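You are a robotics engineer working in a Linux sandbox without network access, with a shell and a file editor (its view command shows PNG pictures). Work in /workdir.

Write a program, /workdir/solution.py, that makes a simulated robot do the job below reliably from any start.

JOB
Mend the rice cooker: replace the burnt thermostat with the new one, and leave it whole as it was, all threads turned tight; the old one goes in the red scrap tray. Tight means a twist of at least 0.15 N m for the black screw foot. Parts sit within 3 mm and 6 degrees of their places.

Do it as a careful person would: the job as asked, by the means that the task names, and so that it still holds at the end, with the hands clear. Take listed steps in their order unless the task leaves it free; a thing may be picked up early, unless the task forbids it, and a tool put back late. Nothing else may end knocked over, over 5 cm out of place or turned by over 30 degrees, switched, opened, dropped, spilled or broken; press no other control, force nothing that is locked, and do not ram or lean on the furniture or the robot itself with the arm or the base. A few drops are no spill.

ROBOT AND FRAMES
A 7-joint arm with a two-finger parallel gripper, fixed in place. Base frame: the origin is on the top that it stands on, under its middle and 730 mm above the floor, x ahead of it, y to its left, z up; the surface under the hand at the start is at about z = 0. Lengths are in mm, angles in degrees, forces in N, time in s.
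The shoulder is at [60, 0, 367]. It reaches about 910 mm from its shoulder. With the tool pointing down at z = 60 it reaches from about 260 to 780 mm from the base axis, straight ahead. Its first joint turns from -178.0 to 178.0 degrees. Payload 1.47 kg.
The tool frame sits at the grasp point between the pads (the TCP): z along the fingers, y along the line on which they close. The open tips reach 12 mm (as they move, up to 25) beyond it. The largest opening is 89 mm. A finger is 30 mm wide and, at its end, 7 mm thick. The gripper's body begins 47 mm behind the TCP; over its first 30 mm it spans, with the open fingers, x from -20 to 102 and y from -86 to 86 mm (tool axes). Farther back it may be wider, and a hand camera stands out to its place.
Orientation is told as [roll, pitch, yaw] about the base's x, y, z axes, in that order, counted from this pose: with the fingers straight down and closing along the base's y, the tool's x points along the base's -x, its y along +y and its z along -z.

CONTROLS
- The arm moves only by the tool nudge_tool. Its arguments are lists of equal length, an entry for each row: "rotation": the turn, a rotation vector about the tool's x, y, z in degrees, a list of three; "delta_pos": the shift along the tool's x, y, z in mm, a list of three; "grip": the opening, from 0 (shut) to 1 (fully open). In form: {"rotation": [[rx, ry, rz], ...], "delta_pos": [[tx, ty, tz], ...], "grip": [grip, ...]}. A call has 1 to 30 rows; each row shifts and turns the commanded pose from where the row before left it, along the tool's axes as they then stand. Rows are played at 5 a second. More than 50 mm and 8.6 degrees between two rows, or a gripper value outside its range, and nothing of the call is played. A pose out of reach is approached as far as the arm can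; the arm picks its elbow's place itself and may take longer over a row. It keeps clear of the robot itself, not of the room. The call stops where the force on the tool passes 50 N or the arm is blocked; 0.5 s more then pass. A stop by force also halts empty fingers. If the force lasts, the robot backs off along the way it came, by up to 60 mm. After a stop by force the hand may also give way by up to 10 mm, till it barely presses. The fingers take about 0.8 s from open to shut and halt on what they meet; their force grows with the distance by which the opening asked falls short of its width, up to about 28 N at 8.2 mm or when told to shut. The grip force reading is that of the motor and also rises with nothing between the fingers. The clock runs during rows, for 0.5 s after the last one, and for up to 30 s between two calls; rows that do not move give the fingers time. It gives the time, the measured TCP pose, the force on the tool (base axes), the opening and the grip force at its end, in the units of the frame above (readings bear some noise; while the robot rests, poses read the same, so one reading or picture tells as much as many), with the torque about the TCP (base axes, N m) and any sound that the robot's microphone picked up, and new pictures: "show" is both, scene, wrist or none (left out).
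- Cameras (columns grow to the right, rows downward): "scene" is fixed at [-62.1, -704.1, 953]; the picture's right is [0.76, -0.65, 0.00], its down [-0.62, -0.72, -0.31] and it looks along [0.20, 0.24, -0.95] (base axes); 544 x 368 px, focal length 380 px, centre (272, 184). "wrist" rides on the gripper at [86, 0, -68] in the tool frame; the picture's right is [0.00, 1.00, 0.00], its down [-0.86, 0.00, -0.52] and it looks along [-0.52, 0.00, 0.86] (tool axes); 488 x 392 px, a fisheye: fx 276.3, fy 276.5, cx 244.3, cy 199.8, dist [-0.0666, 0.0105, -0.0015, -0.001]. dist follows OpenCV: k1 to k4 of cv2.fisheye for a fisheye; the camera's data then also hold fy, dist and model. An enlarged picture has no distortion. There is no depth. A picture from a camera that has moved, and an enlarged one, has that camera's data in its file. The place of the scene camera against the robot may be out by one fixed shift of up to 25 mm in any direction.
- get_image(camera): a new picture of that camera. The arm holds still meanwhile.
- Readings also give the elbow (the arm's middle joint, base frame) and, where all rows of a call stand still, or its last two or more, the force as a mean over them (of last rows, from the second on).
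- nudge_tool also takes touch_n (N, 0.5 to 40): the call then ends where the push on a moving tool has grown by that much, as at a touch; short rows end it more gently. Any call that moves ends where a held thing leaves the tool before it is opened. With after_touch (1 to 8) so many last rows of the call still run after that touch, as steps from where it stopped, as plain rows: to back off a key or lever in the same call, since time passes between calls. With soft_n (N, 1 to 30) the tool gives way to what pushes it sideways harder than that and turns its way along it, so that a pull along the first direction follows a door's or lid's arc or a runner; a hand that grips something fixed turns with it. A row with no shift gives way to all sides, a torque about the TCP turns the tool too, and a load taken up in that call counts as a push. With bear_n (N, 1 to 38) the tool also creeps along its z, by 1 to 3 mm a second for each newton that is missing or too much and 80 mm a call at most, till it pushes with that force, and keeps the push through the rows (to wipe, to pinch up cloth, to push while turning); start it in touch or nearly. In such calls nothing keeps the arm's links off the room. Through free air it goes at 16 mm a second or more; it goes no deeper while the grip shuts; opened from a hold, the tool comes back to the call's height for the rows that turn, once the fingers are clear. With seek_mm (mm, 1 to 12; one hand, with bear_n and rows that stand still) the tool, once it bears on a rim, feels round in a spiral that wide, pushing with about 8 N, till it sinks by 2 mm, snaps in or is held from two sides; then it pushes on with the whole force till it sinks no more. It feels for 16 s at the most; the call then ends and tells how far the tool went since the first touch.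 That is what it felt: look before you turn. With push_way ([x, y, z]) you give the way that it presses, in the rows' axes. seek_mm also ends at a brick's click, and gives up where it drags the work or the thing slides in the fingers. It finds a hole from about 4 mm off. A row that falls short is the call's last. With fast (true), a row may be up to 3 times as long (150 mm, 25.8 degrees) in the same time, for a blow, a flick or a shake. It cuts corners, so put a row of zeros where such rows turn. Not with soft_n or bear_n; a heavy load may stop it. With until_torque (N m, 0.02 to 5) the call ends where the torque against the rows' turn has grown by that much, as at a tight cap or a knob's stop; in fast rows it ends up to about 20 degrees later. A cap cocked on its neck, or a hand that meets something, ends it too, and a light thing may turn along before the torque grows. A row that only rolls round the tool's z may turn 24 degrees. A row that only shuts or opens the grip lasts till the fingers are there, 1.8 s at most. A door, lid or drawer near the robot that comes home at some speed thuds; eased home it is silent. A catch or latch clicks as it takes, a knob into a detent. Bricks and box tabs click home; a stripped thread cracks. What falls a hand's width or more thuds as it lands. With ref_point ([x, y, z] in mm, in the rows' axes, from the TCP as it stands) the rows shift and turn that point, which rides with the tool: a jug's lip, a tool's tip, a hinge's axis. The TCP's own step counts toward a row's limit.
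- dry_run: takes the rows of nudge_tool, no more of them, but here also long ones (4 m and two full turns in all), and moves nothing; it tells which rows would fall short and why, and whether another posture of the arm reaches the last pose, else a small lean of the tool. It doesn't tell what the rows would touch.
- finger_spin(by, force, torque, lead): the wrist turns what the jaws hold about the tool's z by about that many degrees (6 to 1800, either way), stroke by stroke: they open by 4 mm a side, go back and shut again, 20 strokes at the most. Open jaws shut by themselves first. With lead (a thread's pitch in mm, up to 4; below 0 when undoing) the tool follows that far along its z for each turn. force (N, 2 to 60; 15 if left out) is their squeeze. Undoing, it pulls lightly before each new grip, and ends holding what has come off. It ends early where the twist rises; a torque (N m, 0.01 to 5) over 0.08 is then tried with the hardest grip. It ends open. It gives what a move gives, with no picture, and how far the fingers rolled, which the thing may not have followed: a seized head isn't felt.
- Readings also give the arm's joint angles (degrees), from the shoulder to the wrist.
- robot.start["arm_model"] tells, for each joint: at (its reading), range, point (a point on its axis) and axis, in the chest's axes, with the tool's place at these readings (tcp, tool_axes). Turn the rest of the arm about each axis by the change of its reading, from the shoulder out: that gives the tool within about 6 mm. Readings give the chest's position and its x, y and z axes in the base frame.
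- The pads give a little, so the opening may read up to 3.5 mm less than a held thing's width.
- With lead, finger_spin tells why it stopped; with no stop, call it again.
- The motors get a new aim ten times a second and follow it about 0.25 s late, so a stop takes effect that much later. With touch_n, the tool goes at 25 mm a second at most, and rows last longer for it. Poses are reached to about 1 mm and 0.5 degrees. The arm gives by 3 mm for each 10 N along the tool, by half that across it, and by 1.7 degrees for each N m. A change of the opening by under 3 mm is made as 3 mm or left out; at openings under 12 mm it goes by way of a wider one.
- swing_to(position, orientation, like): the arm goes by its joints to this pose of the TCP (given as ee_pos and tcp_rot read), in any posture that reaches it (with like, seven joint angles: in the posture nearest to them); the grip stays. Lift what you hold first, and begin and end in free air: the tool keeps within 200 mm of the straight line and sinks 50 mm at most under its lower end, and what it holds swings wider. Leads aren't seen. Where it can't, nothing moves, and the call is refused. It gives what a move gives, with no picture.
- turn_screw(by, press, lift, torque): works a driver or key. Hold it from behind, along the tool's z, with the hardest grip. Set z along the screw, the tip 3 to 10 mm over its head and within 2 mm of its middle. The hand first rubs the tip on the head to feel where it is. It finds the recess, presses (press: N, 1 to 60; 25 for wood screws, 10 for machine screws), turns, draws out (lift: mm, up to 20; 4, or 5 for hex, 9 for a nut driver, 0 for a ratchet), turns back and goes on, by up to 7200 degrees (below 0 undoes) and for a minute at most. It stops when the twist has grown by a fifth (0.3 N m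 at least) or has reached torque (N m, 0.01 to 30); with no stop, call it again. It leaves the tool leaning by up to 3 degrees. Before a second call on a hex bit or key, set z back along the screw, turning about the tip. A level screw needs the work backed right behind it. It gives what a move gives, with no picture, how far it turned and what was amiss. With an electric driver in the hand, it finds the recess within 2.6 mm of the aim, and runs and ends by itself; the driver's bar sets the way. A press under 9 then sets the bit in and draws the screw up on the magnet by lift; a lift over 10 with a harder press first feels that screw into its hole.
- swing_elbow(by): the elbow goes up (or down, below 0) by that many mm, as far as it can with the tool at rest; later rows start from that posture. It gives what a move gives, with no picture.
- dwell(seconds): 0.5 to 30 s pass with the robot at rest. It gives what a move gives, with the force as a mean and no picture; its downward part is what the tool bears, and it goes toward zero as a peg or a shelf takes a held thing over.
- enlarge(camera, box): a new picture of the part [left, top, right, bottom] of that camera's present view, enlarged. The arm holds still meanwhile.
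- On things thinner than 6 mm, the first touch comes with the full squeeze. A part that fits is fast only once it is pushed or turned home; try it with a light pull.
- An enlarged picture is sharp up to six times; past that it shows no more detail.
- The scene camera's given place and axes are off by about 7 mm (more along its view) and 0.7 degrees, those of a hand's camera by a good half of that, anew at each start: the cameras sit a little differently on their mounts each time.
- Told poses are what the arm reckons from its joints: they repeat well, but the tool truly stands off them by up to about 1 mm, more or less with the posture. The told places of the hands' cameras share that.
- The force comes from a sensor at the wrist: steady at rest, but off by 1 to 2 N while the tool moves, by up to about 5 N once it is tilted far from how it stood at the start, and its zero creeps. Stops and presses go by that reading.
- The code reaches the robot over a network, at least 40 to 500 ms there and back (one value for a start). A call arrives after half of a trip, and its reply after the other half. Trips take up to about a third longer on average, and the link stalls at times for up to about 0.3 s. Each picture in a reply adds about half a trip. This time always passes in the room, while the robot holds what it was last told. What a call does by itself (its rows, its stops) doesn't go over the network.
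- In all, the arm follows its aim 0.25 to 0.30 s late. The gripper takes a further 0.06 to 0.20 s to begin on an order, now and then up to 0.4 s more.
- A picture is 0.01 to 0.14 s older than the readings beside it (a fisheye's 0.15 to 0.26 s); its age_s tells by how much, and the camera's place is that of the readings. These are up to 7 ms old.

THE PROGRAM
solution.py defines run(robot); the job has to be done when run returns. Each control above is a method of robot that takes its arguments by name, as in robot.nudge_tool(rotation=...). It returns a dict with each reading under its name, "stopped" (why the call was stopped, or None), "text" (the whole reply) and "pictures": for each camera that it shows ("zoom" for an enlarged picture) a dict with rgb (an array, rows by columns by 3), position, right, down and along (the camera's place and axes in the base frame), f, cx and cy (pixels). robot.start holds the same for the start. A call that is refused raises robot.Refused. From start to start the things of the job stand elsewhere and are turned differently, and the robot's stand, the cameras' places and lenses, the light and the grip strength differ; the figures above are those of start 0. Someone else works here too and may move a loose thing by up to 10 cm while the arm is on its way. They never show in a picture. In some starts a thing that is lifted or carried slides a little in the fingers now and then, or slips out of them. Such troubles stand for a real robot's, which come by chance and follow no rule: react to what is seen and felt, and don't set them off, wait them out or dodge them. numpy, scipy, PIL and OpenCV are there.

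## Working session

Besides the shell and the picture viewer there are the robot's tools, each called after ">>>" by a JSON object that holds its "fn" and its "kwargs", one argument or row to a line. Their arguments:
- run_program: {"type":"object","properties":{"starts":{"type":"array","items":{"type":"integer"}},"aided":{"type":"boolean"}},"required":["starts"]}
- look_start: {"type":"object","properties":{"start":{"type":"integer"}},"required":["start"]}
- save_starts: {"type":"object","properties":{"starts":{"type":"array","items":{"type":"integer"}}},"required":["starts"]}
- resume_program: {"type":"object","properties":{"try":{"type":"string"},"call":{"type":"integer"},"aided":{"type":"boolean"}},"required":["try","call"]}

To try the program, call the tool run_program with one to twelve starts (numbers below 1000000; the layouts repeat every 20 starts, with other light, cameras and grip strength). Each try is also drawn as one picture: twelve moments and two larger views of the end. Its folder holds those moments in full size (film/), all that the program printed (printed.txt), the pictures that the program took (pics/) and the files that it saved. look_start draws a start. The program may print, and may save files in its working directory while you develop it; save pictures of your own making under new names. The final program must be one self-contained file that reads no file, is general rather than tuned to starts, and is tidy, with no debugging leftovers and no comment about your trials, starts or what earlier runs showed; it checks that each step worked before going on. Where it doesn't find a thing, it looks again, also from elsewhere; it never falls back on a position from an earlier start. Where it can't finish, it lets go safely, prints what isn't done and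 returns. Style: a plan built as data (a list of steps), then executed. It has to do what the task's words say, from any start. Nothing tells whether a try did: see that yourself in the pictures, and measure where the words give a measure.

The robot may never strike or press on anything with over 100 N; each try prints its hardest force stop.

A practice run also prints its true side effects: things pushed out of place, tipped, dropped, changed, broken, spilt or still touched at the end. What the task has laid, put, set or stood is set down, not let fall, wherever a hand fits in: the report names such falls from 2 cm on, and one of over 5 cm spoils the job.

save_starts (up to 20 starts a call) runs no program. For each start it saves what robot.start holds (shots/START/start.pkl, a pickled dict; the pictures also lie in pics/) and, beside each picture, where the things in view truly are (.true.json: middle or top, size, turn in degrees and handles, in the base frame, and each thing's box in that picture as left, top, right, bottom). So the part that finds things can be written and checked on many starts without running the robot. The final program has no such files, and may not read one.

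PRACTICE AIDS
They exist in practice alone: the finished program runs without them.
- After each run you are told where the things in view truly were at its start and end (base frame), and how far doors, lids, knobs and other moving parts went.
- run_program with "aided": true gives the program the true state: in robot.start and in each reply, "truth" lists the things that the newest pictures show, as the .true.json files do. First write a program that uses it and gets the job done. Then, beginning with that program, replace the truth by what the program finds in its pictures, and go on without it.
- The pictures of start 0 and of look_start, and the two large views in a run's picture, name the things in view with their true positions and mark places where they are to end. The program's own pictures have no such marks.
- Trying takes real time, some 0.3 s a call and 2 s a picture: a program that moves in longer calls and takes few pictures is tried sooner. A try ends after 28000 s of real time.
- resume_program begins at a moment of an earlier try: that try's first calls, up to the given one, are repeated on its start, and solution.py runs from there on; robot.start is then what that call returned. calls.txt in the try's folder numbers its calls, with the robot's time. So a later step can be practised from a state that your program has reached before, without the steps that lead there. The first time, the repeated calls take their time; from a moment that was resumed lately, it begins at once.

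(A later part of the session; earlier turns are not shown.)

```bash
cd /workdir && sed -n 140,700p solution.py
```

```text
        return ok

    def pixels_per_mm(self, point):
        return self.focal[0] / np.linalg.norm(point - self.place)


class View(Lens):
    """A picture with its camera; `blind` is where the hand covers it."""

    def __init__(self, picture, mount=None, hand=()):
        self.rgb = np.asarray(picture["rgb"], np.float32)[..., :3]
        super().__init__(picture, self.rgb.shape[1::-1], mount)
        self.blind = np.zeros(self.rgb.shape[:2], np.uint8)
        for corners in hand:
            outline = cv2.convexHull(np.clip(self.project(corners), -4000, 4000).astype(np.int32))
            cv2.fillConvexPoly(self.blind, outline, 255)
        self.smooth = cv2.GaussianBlur(self.rgb, (0, 0), 1.0)
        self.tone = np.sqrt(self.smooth + 4)
        self.grain = 3 * float(np.median(np.sqrt((np.diff(self.tone, axis=1) ** 2).mean(-1)))) + 0.01

    def slack(self, point):
        """How many pixels an edge may lie off its shape."""
        return max(0.8, 0.3 * self.pixels_per_mm(point))

    def sees(self, uv):
        return self.inside(uv) & (sample(self.blind, uv) == 0)

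    def flatten(self, grid):
        """The colours of a grid of base-frame points, and which of them are in sight."""
        uv = self.project(grid)
        return sample(self.smooth, uv), self.sees(uv)


def plane(centre, half, step, z):
    """A level grid of points, indexed [x, y]."""
    line = np.arange(-half, half + step / 2, step)
    x, y = np.meshgrid(centre[0] + line, centre[1] + line, indexing="ij")
    return np.dstack([x, y, np.full_like(x, z, float)])


def peaks(score, count, spacing):
    """Indices of the highest well-separated local maxima."""
    top = score == ndimage.maximum_filter(score, size=2 * int(spacing) + 1)
    found = np.argwhere(top & (score > 0))
    return [tuple(i) for i in found[np.argsort(-score[tuple(found.T)])[:count]]]


def cooker_guesses(view):
    """Places where a picture shows a pale disc with three dark feet: (match, place, yaw), best first."""
    step = 4.0
    grid = plane((0, 0), 900, step, FOOT_SEAT + 8)
    colour, seen = view.flatten(grid)
    grey = np.where(seen, np.sqrt(colour[..., :2].mean(-1)), 8).astype(np.float32)
    patch = plane((0, 0), 84, step, 0)
    disc = (np.linalg.norm(patch, axis=-1) < 82).astype(np.float32)
    count = disc.sum()
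    mean = cv2.filter2D(grey, -1, disc) / count
    spread = np.sqrt(np.maximum(cv2.filter2D(grey * grey, -1, disc) / count - mean ** 2, 0)) + 0.3
    matches = []
    for yaw in range(0, 120, 6):
        feet = np.min([np.linalg.norm(patch - STUD_CIRCLE * heading(yaw + k), axis=-1) for k in (0, 120, 240)], 0)
        mask = np.clip((feet - 14) / step + 0.5, 0, 1)
        mask = (mask - mask[disc > 0].mean()) / mask[disc > 0].std() * disc
        matches.append(cv2.filter2D(grey, -1, mask.astype(np.float32)) / count / spread)
    best = np.max(matches, 0) * seen * (mean > np.percentile(grey[seen], 40))
    return [(best[i], grid[i][:2], 6.0 * np.argmax([m[i] for m in matches])) for i in peaks(best, 3, 20)]


def bare_table(view):
    """The pixels that show bare table: the largest plain stretch, and others like it."""
    level = np.log(cv2.GaussianBlur(view.rgb, (0, 0), 1.3) + 12)
    slope = np.sqrt(sum(np.gradient(level, axis=axis) ** 2 for axis in (0, 1)).mean(-1))
    pixels = np.dstack(np.indices(slope.shape)[::-1]).astype(float)
    plain = (slope < 0.016) & view.inside(pixels) & (view.blind == 0) & (view.smooth.mean(-1) > 35)
    plain = cv2.morphologyEx(plain.astype(np.uint8), cv2.MORPH_OPEN, np.ones((5, 5), np.uint8))
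    count, labels, stats, _ = cv2.connectedComponentsWithStats(plain, connectivity=4)
    if count < 2:
        return plain
    large = [k for k in 1 + np.argsort(-stats[1:, cv2.CC_STAT_AREA]) if stats[k, cv2.CC_STAT_AREA] > 2500]
    tones = [np.median(level[labels == k], axis=0) for k in large]
    alike = [k for k, tone in zip(large, tones) if np.ptp(tone - tones[0]) < 0.06 and (tone - tones[0]).mean() > -0.5]
    return cv2.dilate(np.isin(labels, alike).astype(np.uint8), np.ones((3, 3), np.uint8))


# ---------------------------------------------------------------- fitting shapes to pictures


class Pose:
    """A place with axes."""

    def __init__(self, place, axes=np.eye(3)):
        self.place, self.axes = np.array(place, float), axes

    def __matmul__(self, other):
        return Pose(self.carry(other.place), self.axes @ other.axes)

    def carry(self, points):
        return self.place + np.asarray(points, float) @ self.axes.T

    def inverse(self):
        return Pose(-self.place @ self.axes, self.axes.T)

    def moved(self, by):
        return Pose(self.place + by, self.axes)

    def turned(self, yaw):
        return Pose(self.place, self.axes @ turn("z", yaw))

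    @property
    def yaw(self):
        return math.degrees(math.atan2(self.axes[1, 0], self.axes[0, 0]))

    @property
    def lean(self):
        return math.degrees(math.acos(min(1.0, self.axes[2, 2])))


def upright(xy, z, yaw=0.0):
    return Pose(at(xy, z), turn("z", yaw))


def ring(radius, z, sign=0, centre=(0, 0), count=40):
    """Edge rows (point, direction, sign); sign 1 says that the inside is the darker."""
    angle = np.arange(count) * 2 * math.pi / count
    cos, sin, one = np.cos(angle), np.sin(angle), np.ones(count)
    x, y = centre[0] + radius * cos, centre[1] + radius * sin
    return np.column_stack([x, y, z * one, -sin, cos, 0 * one, sign * one])


def line(start, end, sign=0, spacing=3.0):
    start, end = np.array(start, float), np.array(end, float)
    run, length = end - start, np.linalg.norm(end - start)
    count = max(1, round(length / spacing))
    return np.array([[*(start + (k + 0.5) / count * run), *run / length, sign] for k in range(count)])


def oblong(x0, x1, y0, y1, z, sign=0, yaw=0.0, spacing=3.0):
    points = np.array([[x0, y0, z], [x1, y0, z], [x1, y1, z], [x0, y1, z]]) @ turn("z", yaw).T
    return np.vstack([line(points[k - 1], points[k], sign, spacing) for k in range(4)])


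class Shape:
    """A part's edges, with the upright drums (x, y, radius, low, high) and boxes that can hide them."""

    def __init__(self, edges, drums=(), boxes=(), flanks=(), frame=Pose((0, 0, 0))):
        self.edges, self.drums, self.boxes, self.flanks, self.frame = np.vstack(edges), drums, boxes, flanks, frame

    def tipped(self, axis, degrees, underside):
        """The same shape tipped about an axis, with the middle of its underside at that place."""
        return Shape([self.edges], self.drums, self.boxes, self.flanks, Pose(underside, turn(axis, degrees)))

    def seen_from(self, eye):
        rows, eye = [self.edges], self.frame.inverse().carry(eye)
        for radius, low, high, sign in self.flanks:
            if math.hypot(*eye[:2]) > 1.5 * radius:
                toward = math.degrees(math.atan2(eye[1], eye[0]))
                aside = math.degrees(math.acos(radius / math.hypot(*eye[:2])))
                left, right = radius * heading(toward - aside), radius * heading(toward + aside)
                rows += [line(at(left, high), at(left, low), sign), line(at(right, low), at(right, high), sign)]
        rows = np.vstack(rows)
        ray = eye - rows[:, :3]
        ray /= np.linalg.norm(ray, axis=1, keepdims=True)
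        probe = rows[:, None, :3] + ray[:, None] * np.geomspace(1, 40, 14)[:, None]
        hidden = np.zeros(probe.shape[:2], bool)
        for x, y, radius, low, high in self.drums:
            hidden |= (distances(probe, (x, y)) < radius) & (low < probe[..., 2]) & (probe[..., 2] < high)
        for low, high in self.boxes:
            hidden |= np.all((probe > low) & (probe < high), axis=-1)
        rows = rows[~hidden.any(1)]
        return np.column_stack([self.frame.carry(rows[:, :3]), rows[:, 3:6] @ self.frame.axes.T, rows[:, 6]])


def trace(rows, pose, view):
    """Where edges fall in a picture, and their normals there (toward the brighter side)."""
    uv = view.project(pose.carry(rows[:, :3]))
    along = view.project(pose.carry(rows[:, :3] + 0.1 * rows[:, 3:6])) - uv
    along /= np.linalg.norm(along, axis=1, keepdims=True) + 1e-9
    return uv, np.column_stack([-along[:, 1], along[:, 0]])


def nearest_edges(shape, pose, view, reach):
    """Matches the shape's edges with the picture's, up to `reach` mm away."""
    rows = shape.seen_from(pose.inverse().carry(view.place))
    uv, normal = trace(rows, pose, view)
    span = max(2.5, reach * view.pixels_per_mm(pose.place))
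    offsets = np.arange(-math.ceil(span) - 1, math.ceil(span) + 1.1, 0.5)
    across = uv[:, None] + offsets[:, None] * normal[:, None]
    keep = view.sees(across).all(1)
    rows, uv, normal, across = rows[keep], uv[keep], normal[keep], across[keep]
    if not len(rows):
        return rows[:, :3], uv, normal, np.zeros(0)
    side = 1.5 * normal[:, None, ::-1] * [1, -1]
    profile = sum(sample(view.tone, across + k * side) for k in (-1, 0, 1)) / 3
    slope = profile[:, 2:] - profile[:, :-2]
    steep = np.sqrt((slope ** 2).mean(-1)) * (rows[:, 6:7] * slope.sum(-1) >= 0)
    crest = (steep[:, 1:-1] >= steep[:, :-2]) & (steep[:, 1:-1] > steep[:, 2:])
    merit = crest * np.sqrt(steep[:, 1:-1]) * np.exp(-(offsets[2:-2] / span) ** 2)
    best, each = merit.argmax(1), np.arange(len(rows))
    before, top, after = (steep[each, best + k] for k in range(3))
    offset = offsets[best + 2] + np.clip(0.25 * (after - before) / (2 * top - before - after + 1e-6), -0.5, 0.5)
    weight = crest[each, best] * top ** 2 / (top ** 2 + view.grain ** 2)
    return rows[:, :3], uv + offset[:, None] * normal, normal, weight


def fit(shape, pose, views, freedom, reaches=(3, 2, 1, 0.6), frame=np.eye(3), mount=None):
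    """Refines a pose; `freedom` is the likely error of its shift and turn along the frame's axes.

    Returns the pose and the share of its edges that the pictures bear out. A `mount` is refined along, in place.
    """
    freedom = np.concatenate([freedom, np.zeros(6) if mount is None else MOUNT_PLAY])
    free, first_mount = freedom > 0, None if mount is None else mount.copy()

    def apply(x):
        change = np.zeros(12)
        change[free] = x * freedom[free]
        if mount is not None:
            mount[:] = first_mount + change[6:]
            for view in views:
                view.remount(mount)
        turned = Rotation.from_rotvec(frame @ change[3:6], degrees=True).as_matrix()
        return Pose(pose.place + frame @ change[:3], turned @ pose.axes)

    def gaps(x):
        trial = apply(x)
        return np.concatenate([((view.project(trial.carry(points)) - found) * normal).sum(1) / view.slack(trial.place)
                               for view, (points, found, normal, _) in zip(views, matches)])

    x = np.zeros(free.sum())
    for reach in reaches:
        matches = [nearest_edges(shape, apply(x), view, reach) for view in views]
        weights = np.concatenate([match[3] for match in matches])
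        if len(weights) < 12:
            return pose, 0.0
        for width in (3 * reach, 2 * reach, 1.5 * reach, 1.5 * reach):
            gap = gaps(x)
            slopes = np.column_stack([(gaps(x + step) - gap) / 0.01 for step in 0.01 * np.eye(len(x))])
            trust = 0.5 * weights / (1 + (gap / max(1.0, width)) ** 2) ** 2
            x -= np.linalg.solve(slopes.T @ (trust[:, None] * slopes) + np.eye(len(x)), slopes.T @ (trust * gap) + x)
    share = float(np.mean(weights * (np.abs(gaps(x)) < 1.3)))
    return apply(x), share


def best_of(fits, default=None):
    """Of several (pose, share), the one that is best borne out."""
    return max(fits, key=lambda result: result[1], default=default)


def search(shape, view, grid, yaws, likely=1.0, spacing=2):
    """The three upright poses on a level grid at which the picture's edges run most like the shape's."""
    step = grid[1, 0, 0] - grid[0, 0, 0]
    allowed = view.inside(view.project(grid), -60) & (likely > 0)
    if not allowed.any():
        return []
    blur = max(1.0, 0.55 * step * view.pixels_per_mm(grid[allowed].mean(0)))
    down, right = np.gradient(cv2.GaussianBlur(np.sqrt(view.rgb + 4), (0, 0), blur) * blur, axis=(0, 1))
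    xx, yy, xy = (right * right).mean(-1), (down * down).mean(-1), (right * down).mean(-1)
    field = np.dstack([xx - yy, 2 * xy]) / (xx + yy + 0.012)[..., None] * (view.blind == 0)[..., None]
    field = np.pad(field[1:-1, 1:-1], ((1, 1), (1, 1), (0, 0))).astype(np.float32)
    scores = np.zeros((len(yaws),) + grid.shape[:2])
    side = max(1, round(70 / step))
    for i, j in itertools.product(range(0, grid.shape[0], side), range(0, grid.shape[1], side)):
        tile = slice(i, i + side), slice(j, j + side)
        places = grid[tile][allowed[tile]]
        for score, yaw in zip(scores, yaws if len(places) else ()):
            pose = Pose(places.mean(0), turn("z", yaw))
            rows = shape.seen_from(pose.inverse().carry(view.place))
            rows = rows[::math.ceil(len(rows) / 110)]
            nx, ny = trace(rows, pose, view)[1].T
            found = sample(field, view.project(places[:, None] + rows[:, :3] @ pose.axes.T))
            score[tile][allowed[tile]] = (found[..., 0] * (nx * nx - ny * ny) + found[..., 1] * 2 * nx * ny).mean(1)
    found = peaks(scores.max(0) * likely, 3, spacing)
    return [Pose(grid[i, j], turn("z", yaws[scores[:, i, j].argmax()])) for i, j in found]


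def calibrate(shape, poses, views):
    """The hand camera's mount and a thing's one pose, from the poses that it seemed to have in several views."""
    points = shape.edges[::9, :3]
    seemed = [view.project(pose.carry(points)) for pose, view in zip(poses, views)]

    def gaps(x):
        for view in views:
            view.remount(x[:6])
        places = upright(x[6:8], SHELL_SEAT, x[8]).carry(points)
        return np.concatenate([(view.project(places) - uv).ravel() for view, uv in zip(views, seemed)]
                              + [3 * x[:6] / MOUNT_PLAY])

    x = least_squares(gaps, [0] * 6 + [*poses[0].place[:2], poses[0].yaw], loss="soft_l1").x
    gaps(x)
    mount = x[:6].copy()
    pose, share = fit(shape, upright(x[6:8], SHELL_SEAT, x[8]), views, SLIDING, (2, 1, 0.6, 0.6), mount=mount)
    return mount, pose, share


# ---------------------------------------------------------------- the parts

# How far a part may be from a guess: three shifts and three turns.
SLIDING = np.array([3, 3, 0, 0, 0, 4])
LOOSE = np.array([1.5, 1.5, 3, 3, 3, 3])
NESTED = np.array([0.9, 0.9, 1.5, 1.5, 1.5, 3])
ON_THREAD = np.array([0.4, 0.4, 3, 0, 0, 0])
SLANTING = np.array([3, 3, 6, 12, 12, 5])
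IN_FINGERS = np.array([0.6, 0.6, 2, 0.7, 1.5, 2])

STUDS = [STUD_CIRCLE * heading(k)[:2] for k in (0, 120, 240)]
CLAMPS = [(x, y) for x in (-72, 72) for y in (-69, 69)]

# Upright columns (x, y, radius, top) that cover the cooker in its cradle, and what rises from its shell and its plate.
CRADLE = ([(0, 0, 88, 112), (0, 0, 75, 131), (-76, 0, 34, 80)]
          + [(x, y, 21, CLAMP_TOP) for x, y in CLAMPS]
          + [(x, y, 14, 6) for x in (-91, 91) for y in np.linspace(-82, 82, 9)]
          + [(x, y, 14, 6) for x in np.linspace(-68, 68, 7) for y in (-82, 82)])
ON_SHELL = [(0, 0, 21, 126)] + [(x, y, 14, 131) for x, y in STUDS]
ON_PLATE = ([(x, y, radius, top) for x, y in STUDS for radius, top in ((7.5, 109), (4, 122))]
            + [(0, y, radius, top) for y in (-36, 36) for radius, top in ((5.8, 99), (3, 107))]
            + [(*90 * heading(k)[:2], 7, 89) for k in range(0, 360, 5)])
STACK = [(0, 0, 20, 86), (0, 0, 12, 97)]

SLOTS = [oblong(34, 48, -1, 1, 23, 1, yaw, spacing=4.5) for yaw in range(0, 360, 15)]
KNOB = (0, 0, 20.5, 23, 37)
FEET = [(x, y, 13.2, 22, 39) for x, y in STUDS]
VENTS = Shape(SLOTS, drums=[KNOB] + [(x, y, 15.5, 22, 48) for x, y in STUDS])
CLOSED_SHELL = Shape(SLOTS + [ring(13.4, z, 1, stud, 24) for stud in STUDS for z in (23.3, 38.8)], drums=[KNOB] + FEET)
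STUD_TIP = Shape([ring(2.2, 10, count=24)], flanks=[(3, 1, 9, 0)])
OPEN_COOKER = Shape([ring(86.1, -1, count=60), ring(83, -1, count=60)] + [ring(7, 20.2, 0, stud, 20) for stud in STUDS],
                    drums=[(x, y, 3, 20, 33) for x, y in STUDS])


@dataclass(frozen=True, eq=False)
class Kind:
    """A sort of part in one way of resting. Its frame is level and lies under its middle, on what bears it."""
    shape: Shape
    radius: float
    height: float
    period: float = 0           # the turn after which it looks the same; 0 for a round one
    redness: tuple = (-9, 9)    # bounds on how much redder than the table it is ...
    patches: tuple = ((0, 0, 0),)   # ... at these points
    width: float = 0            # across the fingers
    opening: float = 0
    grip_height: float = 0      # of the TCP
    entry: float = 0            # how far over its seat it first meets the cooker
    stop: float = 0             # how far over its seat it comes to rest before it is turned or pressed home
    window: float = 180         # how far from the bridge's line the hand may face inside the cooker
    share: float = 0.5          # of its edges that a picture has to bear out
    doubt: float = 0            # how much better than the upright shape a picture has to bear this one out
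    righting: float = 0         # if it is overturned: the hand's tilt at which it is let go to tip it up ...
    handle: float = 0           # ... and how far from its middle it is gripped for that
    nudge: float = 0            # if it stands on edge: how far a finger has to push it toward +y to fall upright

    @property
    def yaws(self):
        """The turns at which it has to be looked for."""
        step = math.degrees(2.5 / min(self.radius, 50))
        return np.arange(0, self.period or step, step)


FOOT = Kind(Shape([ring(13.4, 0.4, 1), ring(13.4, 15.8), ring(10.5, 19)],
                  drums=[(0, 0, 13.2, 0, 15.8), (0, 0, 10.3, 0, 19)], flanks=[(13.4, 0, 16, 1)]),
            radius=14, height=19, width=27.5, opening=38, grip_height=27.5, entry=11, stop=6, share=0.66)
SHELL = Kind(Shape(SLOTS + [ring(3.75, 23, 0, stud, 20) for stud in STUDS], drums=[KNOB]),
             radius=87, height=37, period=120, width=39.5, opening=56, grip_height=49, entry=13, share=0.6)
BRIDGE = Kind(Shape([oblong(-46, 46, -9, 9, 2), ring(3, 2, 0, (36, 0), 12), ring(3, 2, 0, (-36, 0), 12)]
                    + [line((-32 * k, -y * k, 9), (32 * k, -y * k, 9), y < 9) for y in (7.7, 9) for k in (-1, 1)],
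                    boxes=[((-32, -9, 0), (32, -7.7, 9)), ((-32, 7.7, 0), (32, 9, 9))]),
              radius=47, height=9, period=180, patches=((-20, 0, 2), (0, 0, 2), (20, 0, 2)),
              redness=(0.3, 9), width=18.2, opening=32, grip_height=26, entry=8, stop=1, share=0.62)
SPRING = Kind(Shape([ring(11.6, 0.5), ring(10.4, 10.9)] + [ring(11.8, z) for z in (2.5, 4.3, 6.1, 7.9, 10.6)],
                    drums=[(0, 0, 11.4, 0, 10.2)], flanks=[(11.8, 1, 10.5, 0)]),
              radius=12.5, height=12, width=25, opening=38, grip_height=26.5, entry=6, window=21, share=0.55)
TABS = [oblong(15.5, 19, -2.5, 2.5, 22, 0, yaw, spacing=1.7) for yaw in range(0, 360, 90)]
NUB = [ring(9, 22, count=24), ring(7.5, 27, count=24)]
THERMOSTAT = Kind(Shape([ring(20, 20.8), ring(19, 22)] + NUB + TABS,
                        drums=[(0, 0, 19.8, 0, 20.8), (0, 0, 8.8, 22, 25.5)], flanks=[(20, 6, 21, 0)]),
                  radius=20, height=27, period=90, patches=tuple(at(13 * heading(k), 22) for k in range(0, 360, 30)),
                  redness=(-9, 0.2), width=39.8, opening=51, grip_height=34, entry=7, window=21)
BURNT_THERMOSTAT = replace(THERMOSTAT, redness=(0.2, 9))
TRAY = Kind(Shape([line(a, b) for x, y, z in ((55, 42.5, 24), (55, 42.5, 1)) for a, b in
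                   (((-45, -y, z), (45, -y, z)), ((-45, y, z), (45, y, z)),
                    ((-x, -32, z), (-x, 32, z)), ((x, -32, z), (x, 32, z)))],
                  boxes=[((-54.5, -42, 0), (54.5, 42, 23.5))]),
            radius=66, height=25, period=180, redness=(0.45, 9),
            patches=tuple((x, y, 20) for x in (-45, 0, 45) for y in (-32, 32)), share=0.4)


def overturned(kind, shape, **changes):
    redness = kind.redness if kind is BRIDGE else (-9, 9)
    return replace(kind, shape=shape, **{"redness": redness, "doubt": 0.1, **changes})


def lying(kind, shape, middle, **changes):
    """A round part on its side, with its top toward +x; `middle` is the height of its widest stretch."""
    return overturned(kind, shape.tipped("y", 90, (-middle, 0, kind.width / 2)), height=kind.width, period=360,
                      radius=math.hypot(kind.radius, middle), righting=55, **changes)


def inverted(kind, shape, period=0, righting=55, handle=0):
    shape = shape.tipped("y", 180, (0, 0, kind.height))
    return overturned(kind, shape, period=period, righting=righting, handle=handle)


FALLEN_FOOT = Shape([ring(13.4, 0), ring(13.4, 15.8), ring(10.5, 19), ring(4.2, 0, -1, count=24)],
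                    drums=FOOT.shape.drums, flanks=FOOT.shape.flanks)
FALLEN_THERMOSTAT = Shape([ring(18.8, 0), ring(20, 1.2), ring(20, 20.8)] + NUB,
                          drums=[(0, 0, 18.6, 0, 22), (0, 0, 19.8, 1.2, 20.8), (0, 0, 7.3, 22, 27)],
                          flanks=[(20, 1, 21, 0)])
FALLEN_BRIDGE = Shape([oblong(-46, 46, -9, 9, 0), ring(3, 0, 0, (36, 0), 12), ring(3, 0, 0, (-36, 0), 12)]
                      + [line((-32, y, 9), (32, y, 9)) for y in (-9, 9)]
                      + [line((x, y, 2), (x, y, 9)) for x in (-32, 32) for y in (-9, 9)]
                      + [line((x, y, 2), (1.44 * x, y, 2)) for x in (-32, 32) for y in (-9, 9)],
                      boxes=[((-46, -8.9, 0), (46, 8.9, 2)), *BRIDGE.shape.boxes])
OVERTURNED = {
    FOOT: [lying(FOOT, FALLEN_FOOT, 8), inverted(FOOT, FALLEN_FOOT)],
    SPRING: [lying(SPRING, SPRING.shape, 6, doubt=0.04, share=0.62)],
    BRIDGE: [inverted(BRIDGE, FALLEN_BRIDGE, period=180, righting=78, handle=24),
             overturned(BRIDGE, FALLEN_BRIDGE.tipped("x", 90, (0, 4.5, 9)), height=18, period=360, width=9,
                        grip_height=37, nudge=24)],
    THERMOSTAT: [lying(THERMOSTAT, FALLEN_THERMOSTAT, 11, share=0.53), inverted(THERMOSTAT, FALLEN_THERMOSTAT)]}
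OVERTURNED[BURNT_THERMOSTAT] = OVERTURNED[THERMOSTAT]


class Part:
    """A thing, how and where it was last seen, and where it sits in the cooker's frame."""

    def __init__(self, kind, seat=None):
        self.sort, self.kind, self.seat = kind, kind, seat
        self.pose = None

    @property
    def kinds(self):
        """The ways in which it can rest."""
        return [self.sort, *OVERTURNED.get(self.sort, ())]

    @property
    def on_bench(self):
        return self.pose is not None and self.pose.place[2] < 30

    def columns(self):
        """Upright columns (x, y, radius, top) that cover it."""
        if self.kind is TRAY:
            rows = [(x, y, 2, 25) for x, y in oblong(-53.5, 53.5, -41, 41, 0, spacing=5)[:, :2]]
        elif self.sort is BRIDGE:
            rows = [(x, 0, 10, 9) for x in range(-40, 41, 10)]
        elif self.kind is SHELL:
            rows = [(0, 0, 87, 23), (0, 0, 20, 37)]
        else:
            rows = [(0, 0, self.kind.radius, self.kind.height)]
        return [(*self.pose.carry([x, y, 0])[:2], radius, self.pose.place[2] + top) for x, y, radius, top in rows]


def hole_contrast(pose, view):
    """How much darker than their surroundings a picture is where a loose shell's three holes should be."""
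    tones = [sample(view.tone, view.project(pose.carry([at(stud, 23), *ring(6.5, 23, 0, stud, 8)[:, :3]]))).mean(-1)
             for stud in STUDS]
    return sum(max(0, tone[1:].min() - tone[0]) for tone in tones)


def right_way_round(cooker, views):
    """The shell looks the same three ways round; the cradle's four black clamps tell how the inside lies."""
    tops = np.vstack([ring(9, CLAMP_TOP - SHELL_SEAT, 0, clamp, 8)[:, :3] for clamp in CLAMPS])
    return min((cooker.turned(yaw) for yaw in (0, 120, 240)),
               key=lambda pose: sum(sample(view.tone, view.project(pose.carry(tops))).mean() for view in views))


def best_fit(kind, guess, spread, view):
    """The level pose near the guess that a picture best bears out, and the share of edges that it does."""
    def refine(start):
        return fit(kind.shape, start, [view], SLIDING * [1, 1, 1, 1, 1, kind.period > 0], (2, 1, 0.6))

    starts = search(kind.shape, view, plane(guess.place, spread, 1.5, guess.place[2]), guess.yaw + kind.yaws)
    pose, share = best_of(map(refine, starts), (guess, 0))
    if kind is SPRING:
        pose, share = best_of(refine(pose.moved(1.2 * heading(k))) for k in range(0, 360, 60))
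    if kind is SHELL:
        phases = [pose.turned(yaw) for yaw in range(0, 120, 15)]
        pose, share = refine(max(phases, key=lambda phase: hole_contrast(phase, view)))
    return upright(pose.place, pose.place[2], guess.yaw + wrap(pose.yaw - guess.yaw, kind.period or 1)), share


# ---------------------------------------------------------------- the arm


class Trouble(Exception):
    """A step went wrong in a way that another attempt may mend."""


Stance = namedtuple("Stance", "place face tilt", defaults=[0.0])


def attitude(face, tilt=0.0):
    """Tool axes with the camera side toward `face` and the fingers leaning `tilt` that way."""
    return turn("z", face) @ turn("y", -tilt) @ np.diag([1.0, -1.0, -1.0])


def face_and_tilt(axes):
    return math.degrees(math.atan2(axes[0, 1], -axes[1, 1])), math.degrees(math.asin(axes[2, 0]))


def tool_pose(reading):
    axes = Rotation.from_euler("xyz", reading["tcp_rot"], degrees=True).as_matrix()
    return Pose(reading["ee_pos"], axes @ attitude(180))


def bearing(point):
    return math.degrees(math.atan2(point[1] - SHOULDER[1], point[0] - SHOULDER[0]))


def wrist_roll(stance):
    return wrap(bearing(stance.place) - stance.face)


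def fingertip(opening):
    """How far the tips reach past the TCP; the finger links swing them forward as they shut."""
    return math.sqrt(55.0 ** 2 - (opening / 2 - 8.9) ** 2) - 30.0


def reachable(stance):
    """Whether the arm gets there with some stretch and some wrist roll to spare."""
    along = attitude(stance.face, stance.tilt)[:, 2]
    to_shoulder = SHOULDER - (stance.place - WRIST_TO_TCP * along)
    ahead = to_shoulder @ along
    aside = np.linalg.norm(to_shoulder - ahead * along) - WRIST_OFFSET
    return (math.hypot(ahead, aside) < ARM_LENGTH and apart(stance.place, SHOULDER) > NEAREST
            and abs(wrist_roll(stance)) < ROLL_RANGE)


def hand_boxes(opening):
    """The fingers, their links and the gripper's body as boxes (low, high) in the tool frame."""
    inner, tip = opening / 2 - 0.8, fingertip(opening)
    side = [([-16.5, inner, tip - 16], [16.5, inner + 9.5, tip + 1]),
            ([-16.5, inner, tip - 42], [16.5, inner + 16, tip - 12]),
            ([-19, inner, tip - 62], [19, inner + 34, tip - 36]),
            ([-20, inner - 20, -75], [20, inner + 42, tip - 56])]
    mirrored = [([low[0], -high[1], low[2]], [high[0], -low[1], high[2]]) for low, high in side]
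    return side + mirrored + [([-25, -56, -100], [33, 56, -47])]


def hand_points(opening, wrist=False):
    """Points on the underside of everything from the fingertips up to the flange, or on up the wrist."""
    camera, socket = ([33, -20, -100], [104, 20, -47]), ([-72, -22, -150], [-42, 22, -77])
    boxes = hand_boxes(opening) + [camera, socket, ([-42, -52, -200], [42, 52, -77])]
    boxes += [([-60, -y, -320], [60, y, z]) for y, z in ((50, -140), (90, -200), (110, -260), (90, -320)) if wrist]
    return np.array([(x, y, high[2]) for low, high in boxes
                     for x in np.linspace(low[0], high[0], 7) for y in np.linspace(low[1], high[1], 4)])


def corners(low, high):
    return np.array(list(itertools.product(*zip(low, high))), float)


class Arm:
    """Moves the tool between base-frame poses and watches what it holds."""

    def __init__(self, robot):
        self.robot = robot
        self.now = robot.start
        self.aim = self.tool
        self.opening = FULL_OPENING
        self.held = None
        self.heard = ""
        self.mount = np.zeros(6)

    @property
```

>>> {"fn": "run_program", "kwargs": {
  "starts": [212,213,214,215,216,217,218,219,220,221,222,223]
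}}

```text
start 212: the program ran to its end; ended at 408 s after 284 calls; force stops 8, the hardest at 60 N; side effects: none; picture: runs/033_start212/film.png
truly, at the start (base frame, mm): new thermostat middle [461.0, -186.0, 14.0], turned -60.0 degrees; cream base shell middle [351.0, -44.0, 107.0], turned -45.0 degrees; black screw foot middle [394.0, -2.0, 121.0], turned -45.0 degrees; black screw foot middle [367.0, -102.0, 121.0], turned -45.0 degrees; black screw foot middle [293.0, -29.0, 121.0], turned -45.0 degrees; scrap tray top [397.0, -306.0, 4.0], turned -46.0 degrees; red scrap tray middle [397.0, -306.0, 13.0], turned -46.0 degrees
truly, at the end (base frame, mm): new thermostat middle [461.0, -186.0, 14.0], turned -60.0 degrees; cream base shell middle [351.0, -44.0, 107.0], turned -45.0 degrees; metal bridge middle [351.0, -44.0, 103.0], turned -45.0 degrees; black screw foot middle [524.0, -237.0, 10.0], turned 16.0 degrees; black screw foot middle [367.0, -102.0, 121.0], turned -42.0 degrees; black screw foot middle [601.0, -223.0, 10.0], turned 69.0 degrees; scrap tray top [397.0, -306.0, 4.0], turned -46.0 degrees; rice cooker leaflet middle [565.0, 95.0, 133.0], turned -38.0 degrees; green round capacitor middle [144.0, 141.0, 25.0], turned 135.0 degrees; red scrap tray middle [397.0, -306.0, 13.0], turned -46.0 degrees; short white header middle [105.0, 103.0, 18.0], turned -45.0 degrees; black round capacitor middle [220.0, 217.0, 22.0], turned -45.0 degrees; large yellow transformer middle [258.0, 255.0, 27.0], turned 135.0 degrees
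take_off shell: the arm didn't get there (stopped in row 2: the force on the tool passed its limit at 52 N (the readings are from after the stop); the commanded pose is now the measured one)
  setting it down: it slipped out of the fingers
take_off shell: the arm didn't get there (stopped in row 2: the force on the tool passed its limit at 56 N (the readings are from after the stop); the commanded pose is now the measured one)
  setting it down: it slipped out of the fingers
take_off shell: the arm didn't get there (stopped in row 2: the force on the tool passed its limit at 57 N (the readings are from after the stop); the commanded pose is now the measured one)
  setting it down: it slipped out of the fingers
take_off shell: the arm didn't get there (stopped in row 2: the force on the tool passed its limit at 54 N (the readings are from after the stop); the commanded pose is now the measured one)
  setting it down: it slipped out of the fingers
take_off shell: the arm didn't get there (stopped in row 2: the force on the tool passed its limit at 53 N (the readings are from after the stop); the commanded pose is now the measured one)
  setting it down: it slipped out of the fingers
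take_off shell: the arm didn't get there (stopped in row 2: the force on the tool passed its limit at 60 N (the readings are from after the stop); the commanded pose is now the measured one)
  setting it down: it slipped out of the fingers
take_off shell: it slipped out of the fingers
Not done: take_off shell; take_off bridge; take_off spring; scrap burnt thermostat; put_in new thermostat; put_in spring; clip_on bridge; put_in shell; screw_on foot 1; screw_on foot 2; screw_on foot 3; scrap burnt thermostat

start 213: the program ran to its end; ended at 1059 s after 657 calls; force stops 0; side effects: none; picture: runs/033_start213/film.png
truly, at the start (base frame, mm): new thermostat middle [601.0, 93.0, 14.0], turned 26.0 degrees; cream base shell middle [530.0, 267.0, 107.0], turned 0.0 degrees; black screw foot middle [530.0, 327.0, 121.0], turned 0.0 degrees; black screw foot middle [582.0, 237.0, 121.0], turned 0.0 degrees; black screw foot middle [478.0, 237.0, 121.0], turned 0.0 degrees; scrap tray top [718.0, 102.0, 4.0], turned 23.0 degrees; red scrap tray middle [718.0, 102.0, 13.0], turned 23.0 degrees; short white header middle [252.0, 197.0, 18.0], turned 0.0 degrees; green round capacitor middle [252.0, 251.0, 25.0], turned 180.0 degrees
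truly, at the end (base frame, mm): cream base shell middle [531.0, 267.0, 107.0], turned 0.0 degrees; black screw foot middle [530.0, 327.0, 122.0], turned -6.0 degrees; black screw foot middle [582.0, 237.0, 122.0], turned -162.0 degrees; black screw foot middle [478.0, 237.0, 122.0], turned -107.0 degrees; burnt thermostat middle [717.0, 103.0, 18.0], turned -67.0 degrees; scrap tray top [718.0, 102.0, 4.0], turned 23.0 degrees; red scrap tray middle [718.0, 102.0, 13.0], turned 23.0 degrees
The rice cooker is mended.

start 214: the program ran to its end; ended at 1024 s after 641 calls; force stops 0; side effects: none; picture: runs/033_start214/film.png
truly, at the start (base frame, mm): new thermostat middle [78.0, -542.0, 14.0], turned -18.0 degrees; cream base shell middle [267.0, -380.0, 107.0], turned -90.0 degrees; black screw foot middle [327.0, -380.0, 121.0], turned -90.0 degrees; black screw foot middle [237.0, -432.0, 121.0], turned -90.0 degrees; black screw foot middle [237.0, -328.0, 121.0], turned -90.0 degrees; scrap tray top [247.0, -567.0, 4.0], turned -129.0 degrees; red scrap tray middle [247.0, -567.0, 13.0], turned -129.0 degrees; short white header middle [197.0, -102.0, 18.0], turned -90.0 degrees; green round capacitor middle [251.0, -102.0, 25.0], turned 90.0 degrees; rice cooker leaflet middle [504.0, -524.0, 133.0], turned -93.0 degrees
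truly, at the end (base frame, mm): cream base shell middle [267.0, -380.0, 107.0], turned -90.0 degrees; black screw foot middle [327.0, -380.0, 122.0], turned -24.0 degrees; black screw foot middle [237.0, -432.0, 122.0], turned -99.0 degrees; black screw foot middle [237.0, -328.0, 122.0], turned -177.0 degrees; burnt thermostat middle [247.0, -567.0, 18.0], turned -39.0 degrees; scrap tray top [247.0, -567.0, 4.0], turned -129.0 degrees; red scrap tray middle [247.0, -567.0, 13.0], turned -129.0 degrees; rice cooker leaflet middle [504.0, -524.0, 133.0], turned -93.0 degrees
The rice cooker is mended.

start 215: the program ran to its end; ended at 984 s after 635 calls; force stops 0; side effects: none; picture: runs/033_start215/film.png
truly, at the start (base frame, mm): new thermostat middle [631.0, 147.0, 14.0], turned 47.0 degrees; cream base shell middle [430.0, 267.0, 107.0], turned 0.0 degrees; black screw foot middle [430.0, 327.0, 121.0], turned 0.0 degrees; black screw foot middle [482.0, 237.0, 121.0], turned 0.0 degrees; black screw foot middle [378.0, 237.0, 121.0], turned 0.0 degrees; scrap tray top [686.0, 291.0, 4.0], turned 179.0 degrees; rice cooker leaflet middle [489.0, 488.0, 133.0], turned -1.0 degrees; green round capacitor middle [152.0, 251.0, 25.0], turned 180.0 degrees; short white header middle [152.0, 197.0, 18.0], turned 0.0 degrees
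truly, at the end (base frame, mm): cream base shell middle [430.0, 267.0, 107.0], turned 0.0 degrees; black screw foot middle [430.0, 327.0, 122.0], turned 7.0 degrees; black screw foot middle [482.0, 237.0, 121.0], turned 15.0 degrees; black screw foot middle [378.0, 237.0, 122.0], turned 175.0 degrees; burnt thermostat middle [686.0, 292.0, 18.0], turned -91.0 degrees; scrap tray top [686.0, 291.0, 4.0], turned 179.0 degrees; red scrap tray middle [686.0, 291.0, 13.0], turned 179.0 degrees; rice cooker leaflet middle [489.0, 488.0, 133.0], turned -1.0 degrees
The rice cooker is mended.

start 216: the program ran to its end; ended at 1081 s after 655 calls; force stops 0; side effects: none; picture: runs/033_start216/film.png
truly, at the start (base frame, mm): new thermostat middle [113.0, -548.0, 14.0], turned 82.0 degrees; cream base shell middle [217.0, -280.0, 107.0], turned -90.0 degrees; metal bridge middle [217.0, -280.0, 103.0], turned -90.0 degrees; black screw foot middle [277.0, -280.0, 121.0], turned -90.0 degrees; black screw foot middle [187.0, -332.0, 121.0], turned -90.0 degrees; black screw foot middle [187.0, -228.0, 121.0], turned -90.0 degrees; burnt thermostat middle [217.0, -280.0, 78.0], turned -90.0 degrees; scrap tray top [232.0, -457.0, 4.0], turned -176.0 degrees; large yellow transformer middle [363.0, -2.0, 27.0], turned 90.0 degrees; black round capacitor middle [309.0, -2.0, 22.0], turned -90.0 degrees; finned heat sink middle [365.0, 66.0, 28.0], turned -90.0 degrees; rice cooker leaflet middle [524.0, -413.0, 133.0], turned -89.0 degrees; yellow block capacitor middle [309.0, 66.0, 22.0], turned 0.0 degrees; large brown capacitor middle [255.0, 66.0, 32.0], turned 0.0 degrees; green round capacitor middle [201.0, -2.0, 25.0], turned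 90.0 degrees; small teal transformer middle [201.0, 66.0, 22.0], turned -90.0 degrees
truly, at the end (base frame, mm): cream base shell middle [217.0, -281.0, 107.0], turned -90.0 degrees; black screw foot middle [277.0, -280.0, 122.0], turned -1.0 degrees; black screw foot middle [187.0, -332.0, 122.0], turned 3.0 degrees; black screw foot middle [187.0, -228.0, 122.0], turned -125.0 degrees; burnt thermostat middle [232.0, -457.0, 18.0], turned -86.0 degrees; scrap tray top [232.0, -457.0, 4.0], turned -176.0 degrees; red scrap tray middle [232.0, -457.0, 13.0], turned -176.0 degrees; rice cooker leaflet middle [524.0, -413.0, 133.0], turned -89.0 degrees
screw_on foot 1: the fingers didn't close on it
The rice cooker is mended.

start 217: the program ran to its end; ended at 984 s after 648 calls; force stops 0; side effects: none; picture: runs/033_start217/film.png
truly, at the start (base frame, mm): new thermostat middle [63.0, -666.0, 14.0], turned 174.0 degrees; cream base shell middle [267.0, -380.0, 107.0], turned -90.0 degrees; black screw foot middle [327.0, -380.0, 121.0], turned -90.0 degrees; black screw foot middle [237.0, -432.0, 121.0], turned -90.0 degrees; black screw foot middle [237.0, -328.0, 121.0], turned -90.0 degrees; scrap tray top [355.0, -536.0, 4.0], turned 36.0 degrees; red scrap tray middle [355.0, -536.0, 13.0], turned 36.0 degrees
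truly, at the end (base frame, mm): cream base shell middle [268.0, -381.0, 107.0], turned -90.0 degrees; black screw foot middle [327.0, -380.0, 122.0], turned -23.0 degrees; black screw foot middle [237.0, -432.0, 122.0], turned -58.0 degrees; black screw foot middle [237.0, -328.0, 122.0], turned 100.0 degrees; burnt thermostat middle [354.0, -536.0, 18.0], turned -54.0 degrees; scrap tray top [355.0, -536.0, 4.0], turned 36.0 degrees; red scrap tray middle [355.0, -536.0, 13.0], turned 36.0 degrees; rice cooker leaflet middle [566.0, -479.0, 133.0], turned -86.0 degrees
The rice cooker is mended.

start 218: the program ran to its end; ended at 1119 s after 633 calls; force stops 0; side effects: none; picture: runs/033_start218/film.png
truly, at the start (base frame, mm): new thermostat middle [64.0, -416.0, 14.0], turned -151.0 degrees; cream base shell middle [267.0, -230.0, 107.0], turned -90.0 degrees; black screw foot middle [327.0, -230.0, 121.0], turned -90.0 degrees; black screw foot middle [237.0, -282.0, 121.0], turned -90.0 degrees; black screw foot middle [237.0, -178.0, 121.0], turned -90.0 degrees; scrap tray top [238.0, -541.0, 4.0], turned -20.0 degrees; rice cooker leaflet middle [530.0, -401.0, 133.0], turned -102.0 degrees; red scrap tray middle [238.0, -541.0, 13.0], turned -20.0 degrees; black round capacitor middle [359.0, 48.0, 22.0], turned -90.0 degrees; green round capacitor middle [251.0, 48.0, 25.0], turned 90.0 degrees; large yellow transformer middle [413.0, 48.0, 27.0], turned 90.0 degrees
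truly, at the end (base frame, mm): cream base shell middle [268.0, -230.0, 107.0], turned -90.0 degrees; black screw foot middle [327.0, -230.0, 122.0], turned -178.0 degrees; black screw foot middle [237.0, -282.0, 122.0], turned 63.0 degrees; black screw foot middle [237.0, -178.0, 122.0], turned -65.0 degrees; burnt thermostat middle [239.0, -541.0, 18.0], turned -110.0 degrees; scrap tray top [238.0, -541.0, 4.0], turned -20.0 degrees; red scrap tray middle [238.0, -541.0, 13.0], turned -20.0 degrees; rice cooker leaflet middle [530.0, -401.0, 133.0], turned -102.0 degrees
The rice cooker is mended.

start 219: the program ran to its end; ended at 1019 s after 660 calls; force stops 0; side effects: none; picture: runs/033_start219/film.png
truly, at the start (base frame, mm): new thermostat middle [657.0, -505.0, 14.0], turned -131.0 degrees; cream base shell middle [493.0, -186.0, 107.0], turned -45.0 degrees; black screw foot middle [535.0, -143.0, 121.0], turned -45.0 degrees; black screw foot middle [508.0, -244.0, 121.0], turned -45.0 degrees; black screw foot middle [435.0, -170.0, 121.0], turned -45.0 degrees; scrap tray top [509.0, -380.0, 4.0], turned 127.0 degrees; large yellow transformer middle [399.0, 114.0, 27.0], turned 135.0 degrees; black round capacitor middle [361.0, 76.0, 22.0], turned -45.0 degrees; finned heat sink middle [352.0, 163.0, 28.0], turned -45.0 degrees; yellow block capacitor middle [313.0, 124.0, 22.0], turned 45.0 degrees; large brown capacitor middle [275.0, 86.0, 32.0], turned 45.0 degrees; green round capacitor middle [285.0, -1.0, 25.0], turned 135.0 degrees; small teal transformer middle [237.0, 47.0, 22.0], turned -45.0 degrees; short white header middle [247.0, -39.0, 18.0], turned -45.0 degrees; black round capacitor middle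 [199.0, 9.0, 22.0], turned 45.0 degrees
truly, at the end (base frame, mm): cream base shell middle [493.0, -186.0, 107.0], turned -45.0 degrees; metal bridge middle [493.0, -186.0, 103.0], turned -45.0 degrees; black screw foot middle [535.0, -143.0, 122.0], turned -160.0 degrees; black screw foot middle [508.0, -244.0, 121.0], turned 138.0 degrees; black screw foot middle [435.0, -170.0, 122.0], turned 179.0 degrees; burnt thermostat middle [509.0, -380.0, 18.0], turned 37.0 degrees; scrap tray top [510.0, -381.0, 4.0], turned 127.0 degrees; red scrap tray middle [510.0, -381.0, 13.0], turned 127.0 degrees
The rice cooker is mended.

start 220: the program ran to its end; ended at 1025 s after 640 calls; force stops 0; side effects: none; picture: runs/033_start220/film.png
truly, at the start (base frame, mm): new thermostat middle [179.0, -780.0, 14.0], turned -49.0 degrees; cream base shell middle [217.0, -380.0, 107.0], turned -90.0 degrees; black screw foot middle [277.0, -380.0, 121.0], turned -90.0 degrees; black screw foot middle [187.0, -432.0, 121.0], turned -90.0 degrees; black screw foot middle [187.0, -328.0, 121.0], turned -90.0 degrees; scrap tray top [276.0, -610.0, 4.0], turned 1.0 degrees
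truly, at the end (base frame, mm): cream base shell middle [217.0, -380.0, 107.0], turned -90.0 degrees; black screw foot middle [277.0, -380.0, 122.0], turned -64.0 degrees; black screw foot middle [187.0, -432.0, 122.0], turned -81.0 degrees; black screw foot middle [187.0, -328.0, 122.0], turned -144.0 degrees; burnt thermostat middle [276.0, -610.0, 18.0], turned -89.0 degrees; scrap tray top [276.0, -610.0, 4.0], turned 0.0 degrees; rice cooker leaflet middle [501.0, -554.0, 133.0], turned -95.0 degrees; red scrap tray middle [276.0, -610.0, 13.0], turned 0.0 degrees
The rice cooker is mended.

start 221: the program ran to its end; ended at 1090 s after 650 calls; force stops 0; side effects: none; picture: runs/033_start221/film.png
truly, at the start (base frame, mm): new thermostat middle [719.0, 57.0, 14.0], turned -44.0 degrees; cream base shell middle [480.0, 217.0, 107.0], turned 0.0 degrees; black screw foot middle [480.0, 277.0, 121.0], turned 0.0 degrees; black screw foot middle [532.0, 187.0, 121.0], turned 0.0 degrees; black screw foot middle [428.0, 187.0, 121.0], turned 0.0 degrees; scrap tray top [824.0, 143.0, 4.0], turned 174.0 degrees; large yellow transformer middle [202.0, 363.0, 27.0], turned 180.0 degrees; finned heat sink middle [134.0, 364.0, 28.0], turned 0.0 degrees; black round capacitor middle [202.0, 309.0, 22.0], turned 0.0 degrees; yellow block capacitor middle [134.0, 309.0, 22.0], turned 90.0 degrees; large brown capacitor middle [134.0, 255.0, 32.0], turned 90.0 degrees; green round capacitor middle [202.0, 201.0, 25.0], turned 180.0 degrees
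truly, at the end (base frame, mm): cream base shell middle [481.0, 217.0, 107.0], turned 0.0 degrees; black screw foot middle [480.0, 277.0, 122.0], turned 43.0 degrees; black screw foot middle [532.0, 187.0, 122.0], turned 1.0 degrees; black screw foot middle [428.0, 187.0, 122.0], turned -77.0 degrees; burnt thermostat middle [801.0, 146.0, 18.0], turned -6.0 degrees; scrap tray top [824.0, 143.0, 4.0], turned 174.0 degrees; red scrap tray middle [824.0, 143.0, 13.0], turned 174.0 degrees
The rice cooker is mended.

start 222: the program ran to its end; ended at 1145 s after 724 calls; force stops 0; side effects: none; picture: runs/033_start222/film.png
truly, at the start (base frame, mm): new thermostat middle [411.0, -354.0, 14.0], turned -77.0 degrees; cream base shell middle [267.0, -230.0, 107.0], turned -90.0 degrees; black screw foot middle [327.0, -230.0, 121.0], turned -90.0 degrees; black screw foot middle [237.0, -282.0, 121.0], turned -90.0 degrees; black screw foot middle [237.0, -178.0, 121.0], turned -90.0 degrees; scrap tray top [231.0, -591.0, 4.0], turned -8.0 degrees; red scrap tray middle [231.0, -591.0, 13.0], turned -8.0 degrees
truly, at the end (base frame, mm): cream base shell middle [267.0, -231.0, 107.0], turned -90.0 degrees; black screw foot middle [327.0, -230.0, 122.0], turned -136.0 degrees; black screw foot middle [237.0, -282.0, 122.0], turned 91.0 degrees; black screw foot middle [237.0, -178.0, 122.0], turned 103.0 degrees; burnt thermostat middle [222.0, -589.0, 18.0], turned -98.0 degrees; scrap tray top [231.0, -591.0, 4.0], turned -8.0 degrees; red scrap tray middle [231.0, -591.0, 13.0], turned -8.0 degrees; rice cooker leaflet middle [572.0, -369.0, 133.0], turned -92.0 degrees
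screw_on foot 1: it slipped out of the fingers
The rice cooker is mended.

start 223: the program ran to its end; ended at 1089 s after 693 calls; force stops 0; side effects: none; picture: runs/033_start223/film.png
truly, at the start (base frame, mm): new thermostat middle [579.0, -288.0, 14.0], turned 42.0 degrees; cream base shell middle [493.0, -115.0, 107.0], turned -45.0 degrees; black screw foot middle [535.0, -73.0, 121.0], turned -45.0 degrees; black screw foot middle [508.0, -173.0, 121.0], turned -45.0 degrees; black screw foot middle [435.0, -100.0, 121.0], turned -45.0 degrees; scrap tray top [710.0, -263.0, 4.0], turned 173.0 degrees; green round capacitor middle [285.0, 70.0, 25.0], turned 135.0 degrees; black round capacitor middle [361.0, 146.0, 22.0], turned -45.0 degrees; short white header middle [247.0, 32.0, 18.0], turned -45.0 degrees; large yellow transformer middle [399.0, 185.0, 27.0], turned 135.0 degrees; rice cooker leaflet middle [776.0, -30.0, 133.0], turned -50.0 degrees; large brown capacitor middle [275.0, 156.0, 32.0], turned 45.0 degrees; small teal transformer middle [237.0, 118.0, 22.0], turned -45.0 degrees; yellow block capacitor middle [313.0, 195.0, 22.0], turned 45.0 degrees; black round capacitor middle [199.0, 80.0, 22.0], turned 45.0 degrees; finned heat sink middle [352.0, 234.0, 28.0], turned -45.0 degrees
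truly, at the end (base frame, mm): cream base shell middle [493.0, -115.0, 107.0], turned -45.0 degrees; metal bridge middle [493.0, -115.0, 103.0], turned -45.0 degrees; black screw foot middle [535.0, -73.0, 122.0], turned -169.0 degrees; black screw foot middle [508.0, -173.0, 121.0], turned -74.0 degrees; black screw foot middle [435.0, -100.0, 122.0], turned -9.0 degrees; burnt thermostat middle [709.0, -262.0, 18.0], turned -98.0 degrees; scrap tray top [710.0, -263.0, 4.0], turned 173.0 degrees; red scrap tray middle [710.0, -263.0, 13.0], turned 173.0 degrees; rice cooker leaflet middle [776.0, -30.0, 133.0], turned -50.0 degrees
put_in spring: it meets nothing to stand on
  setting it down: it meets nothing to stand on
The rice cooker is mended.
```

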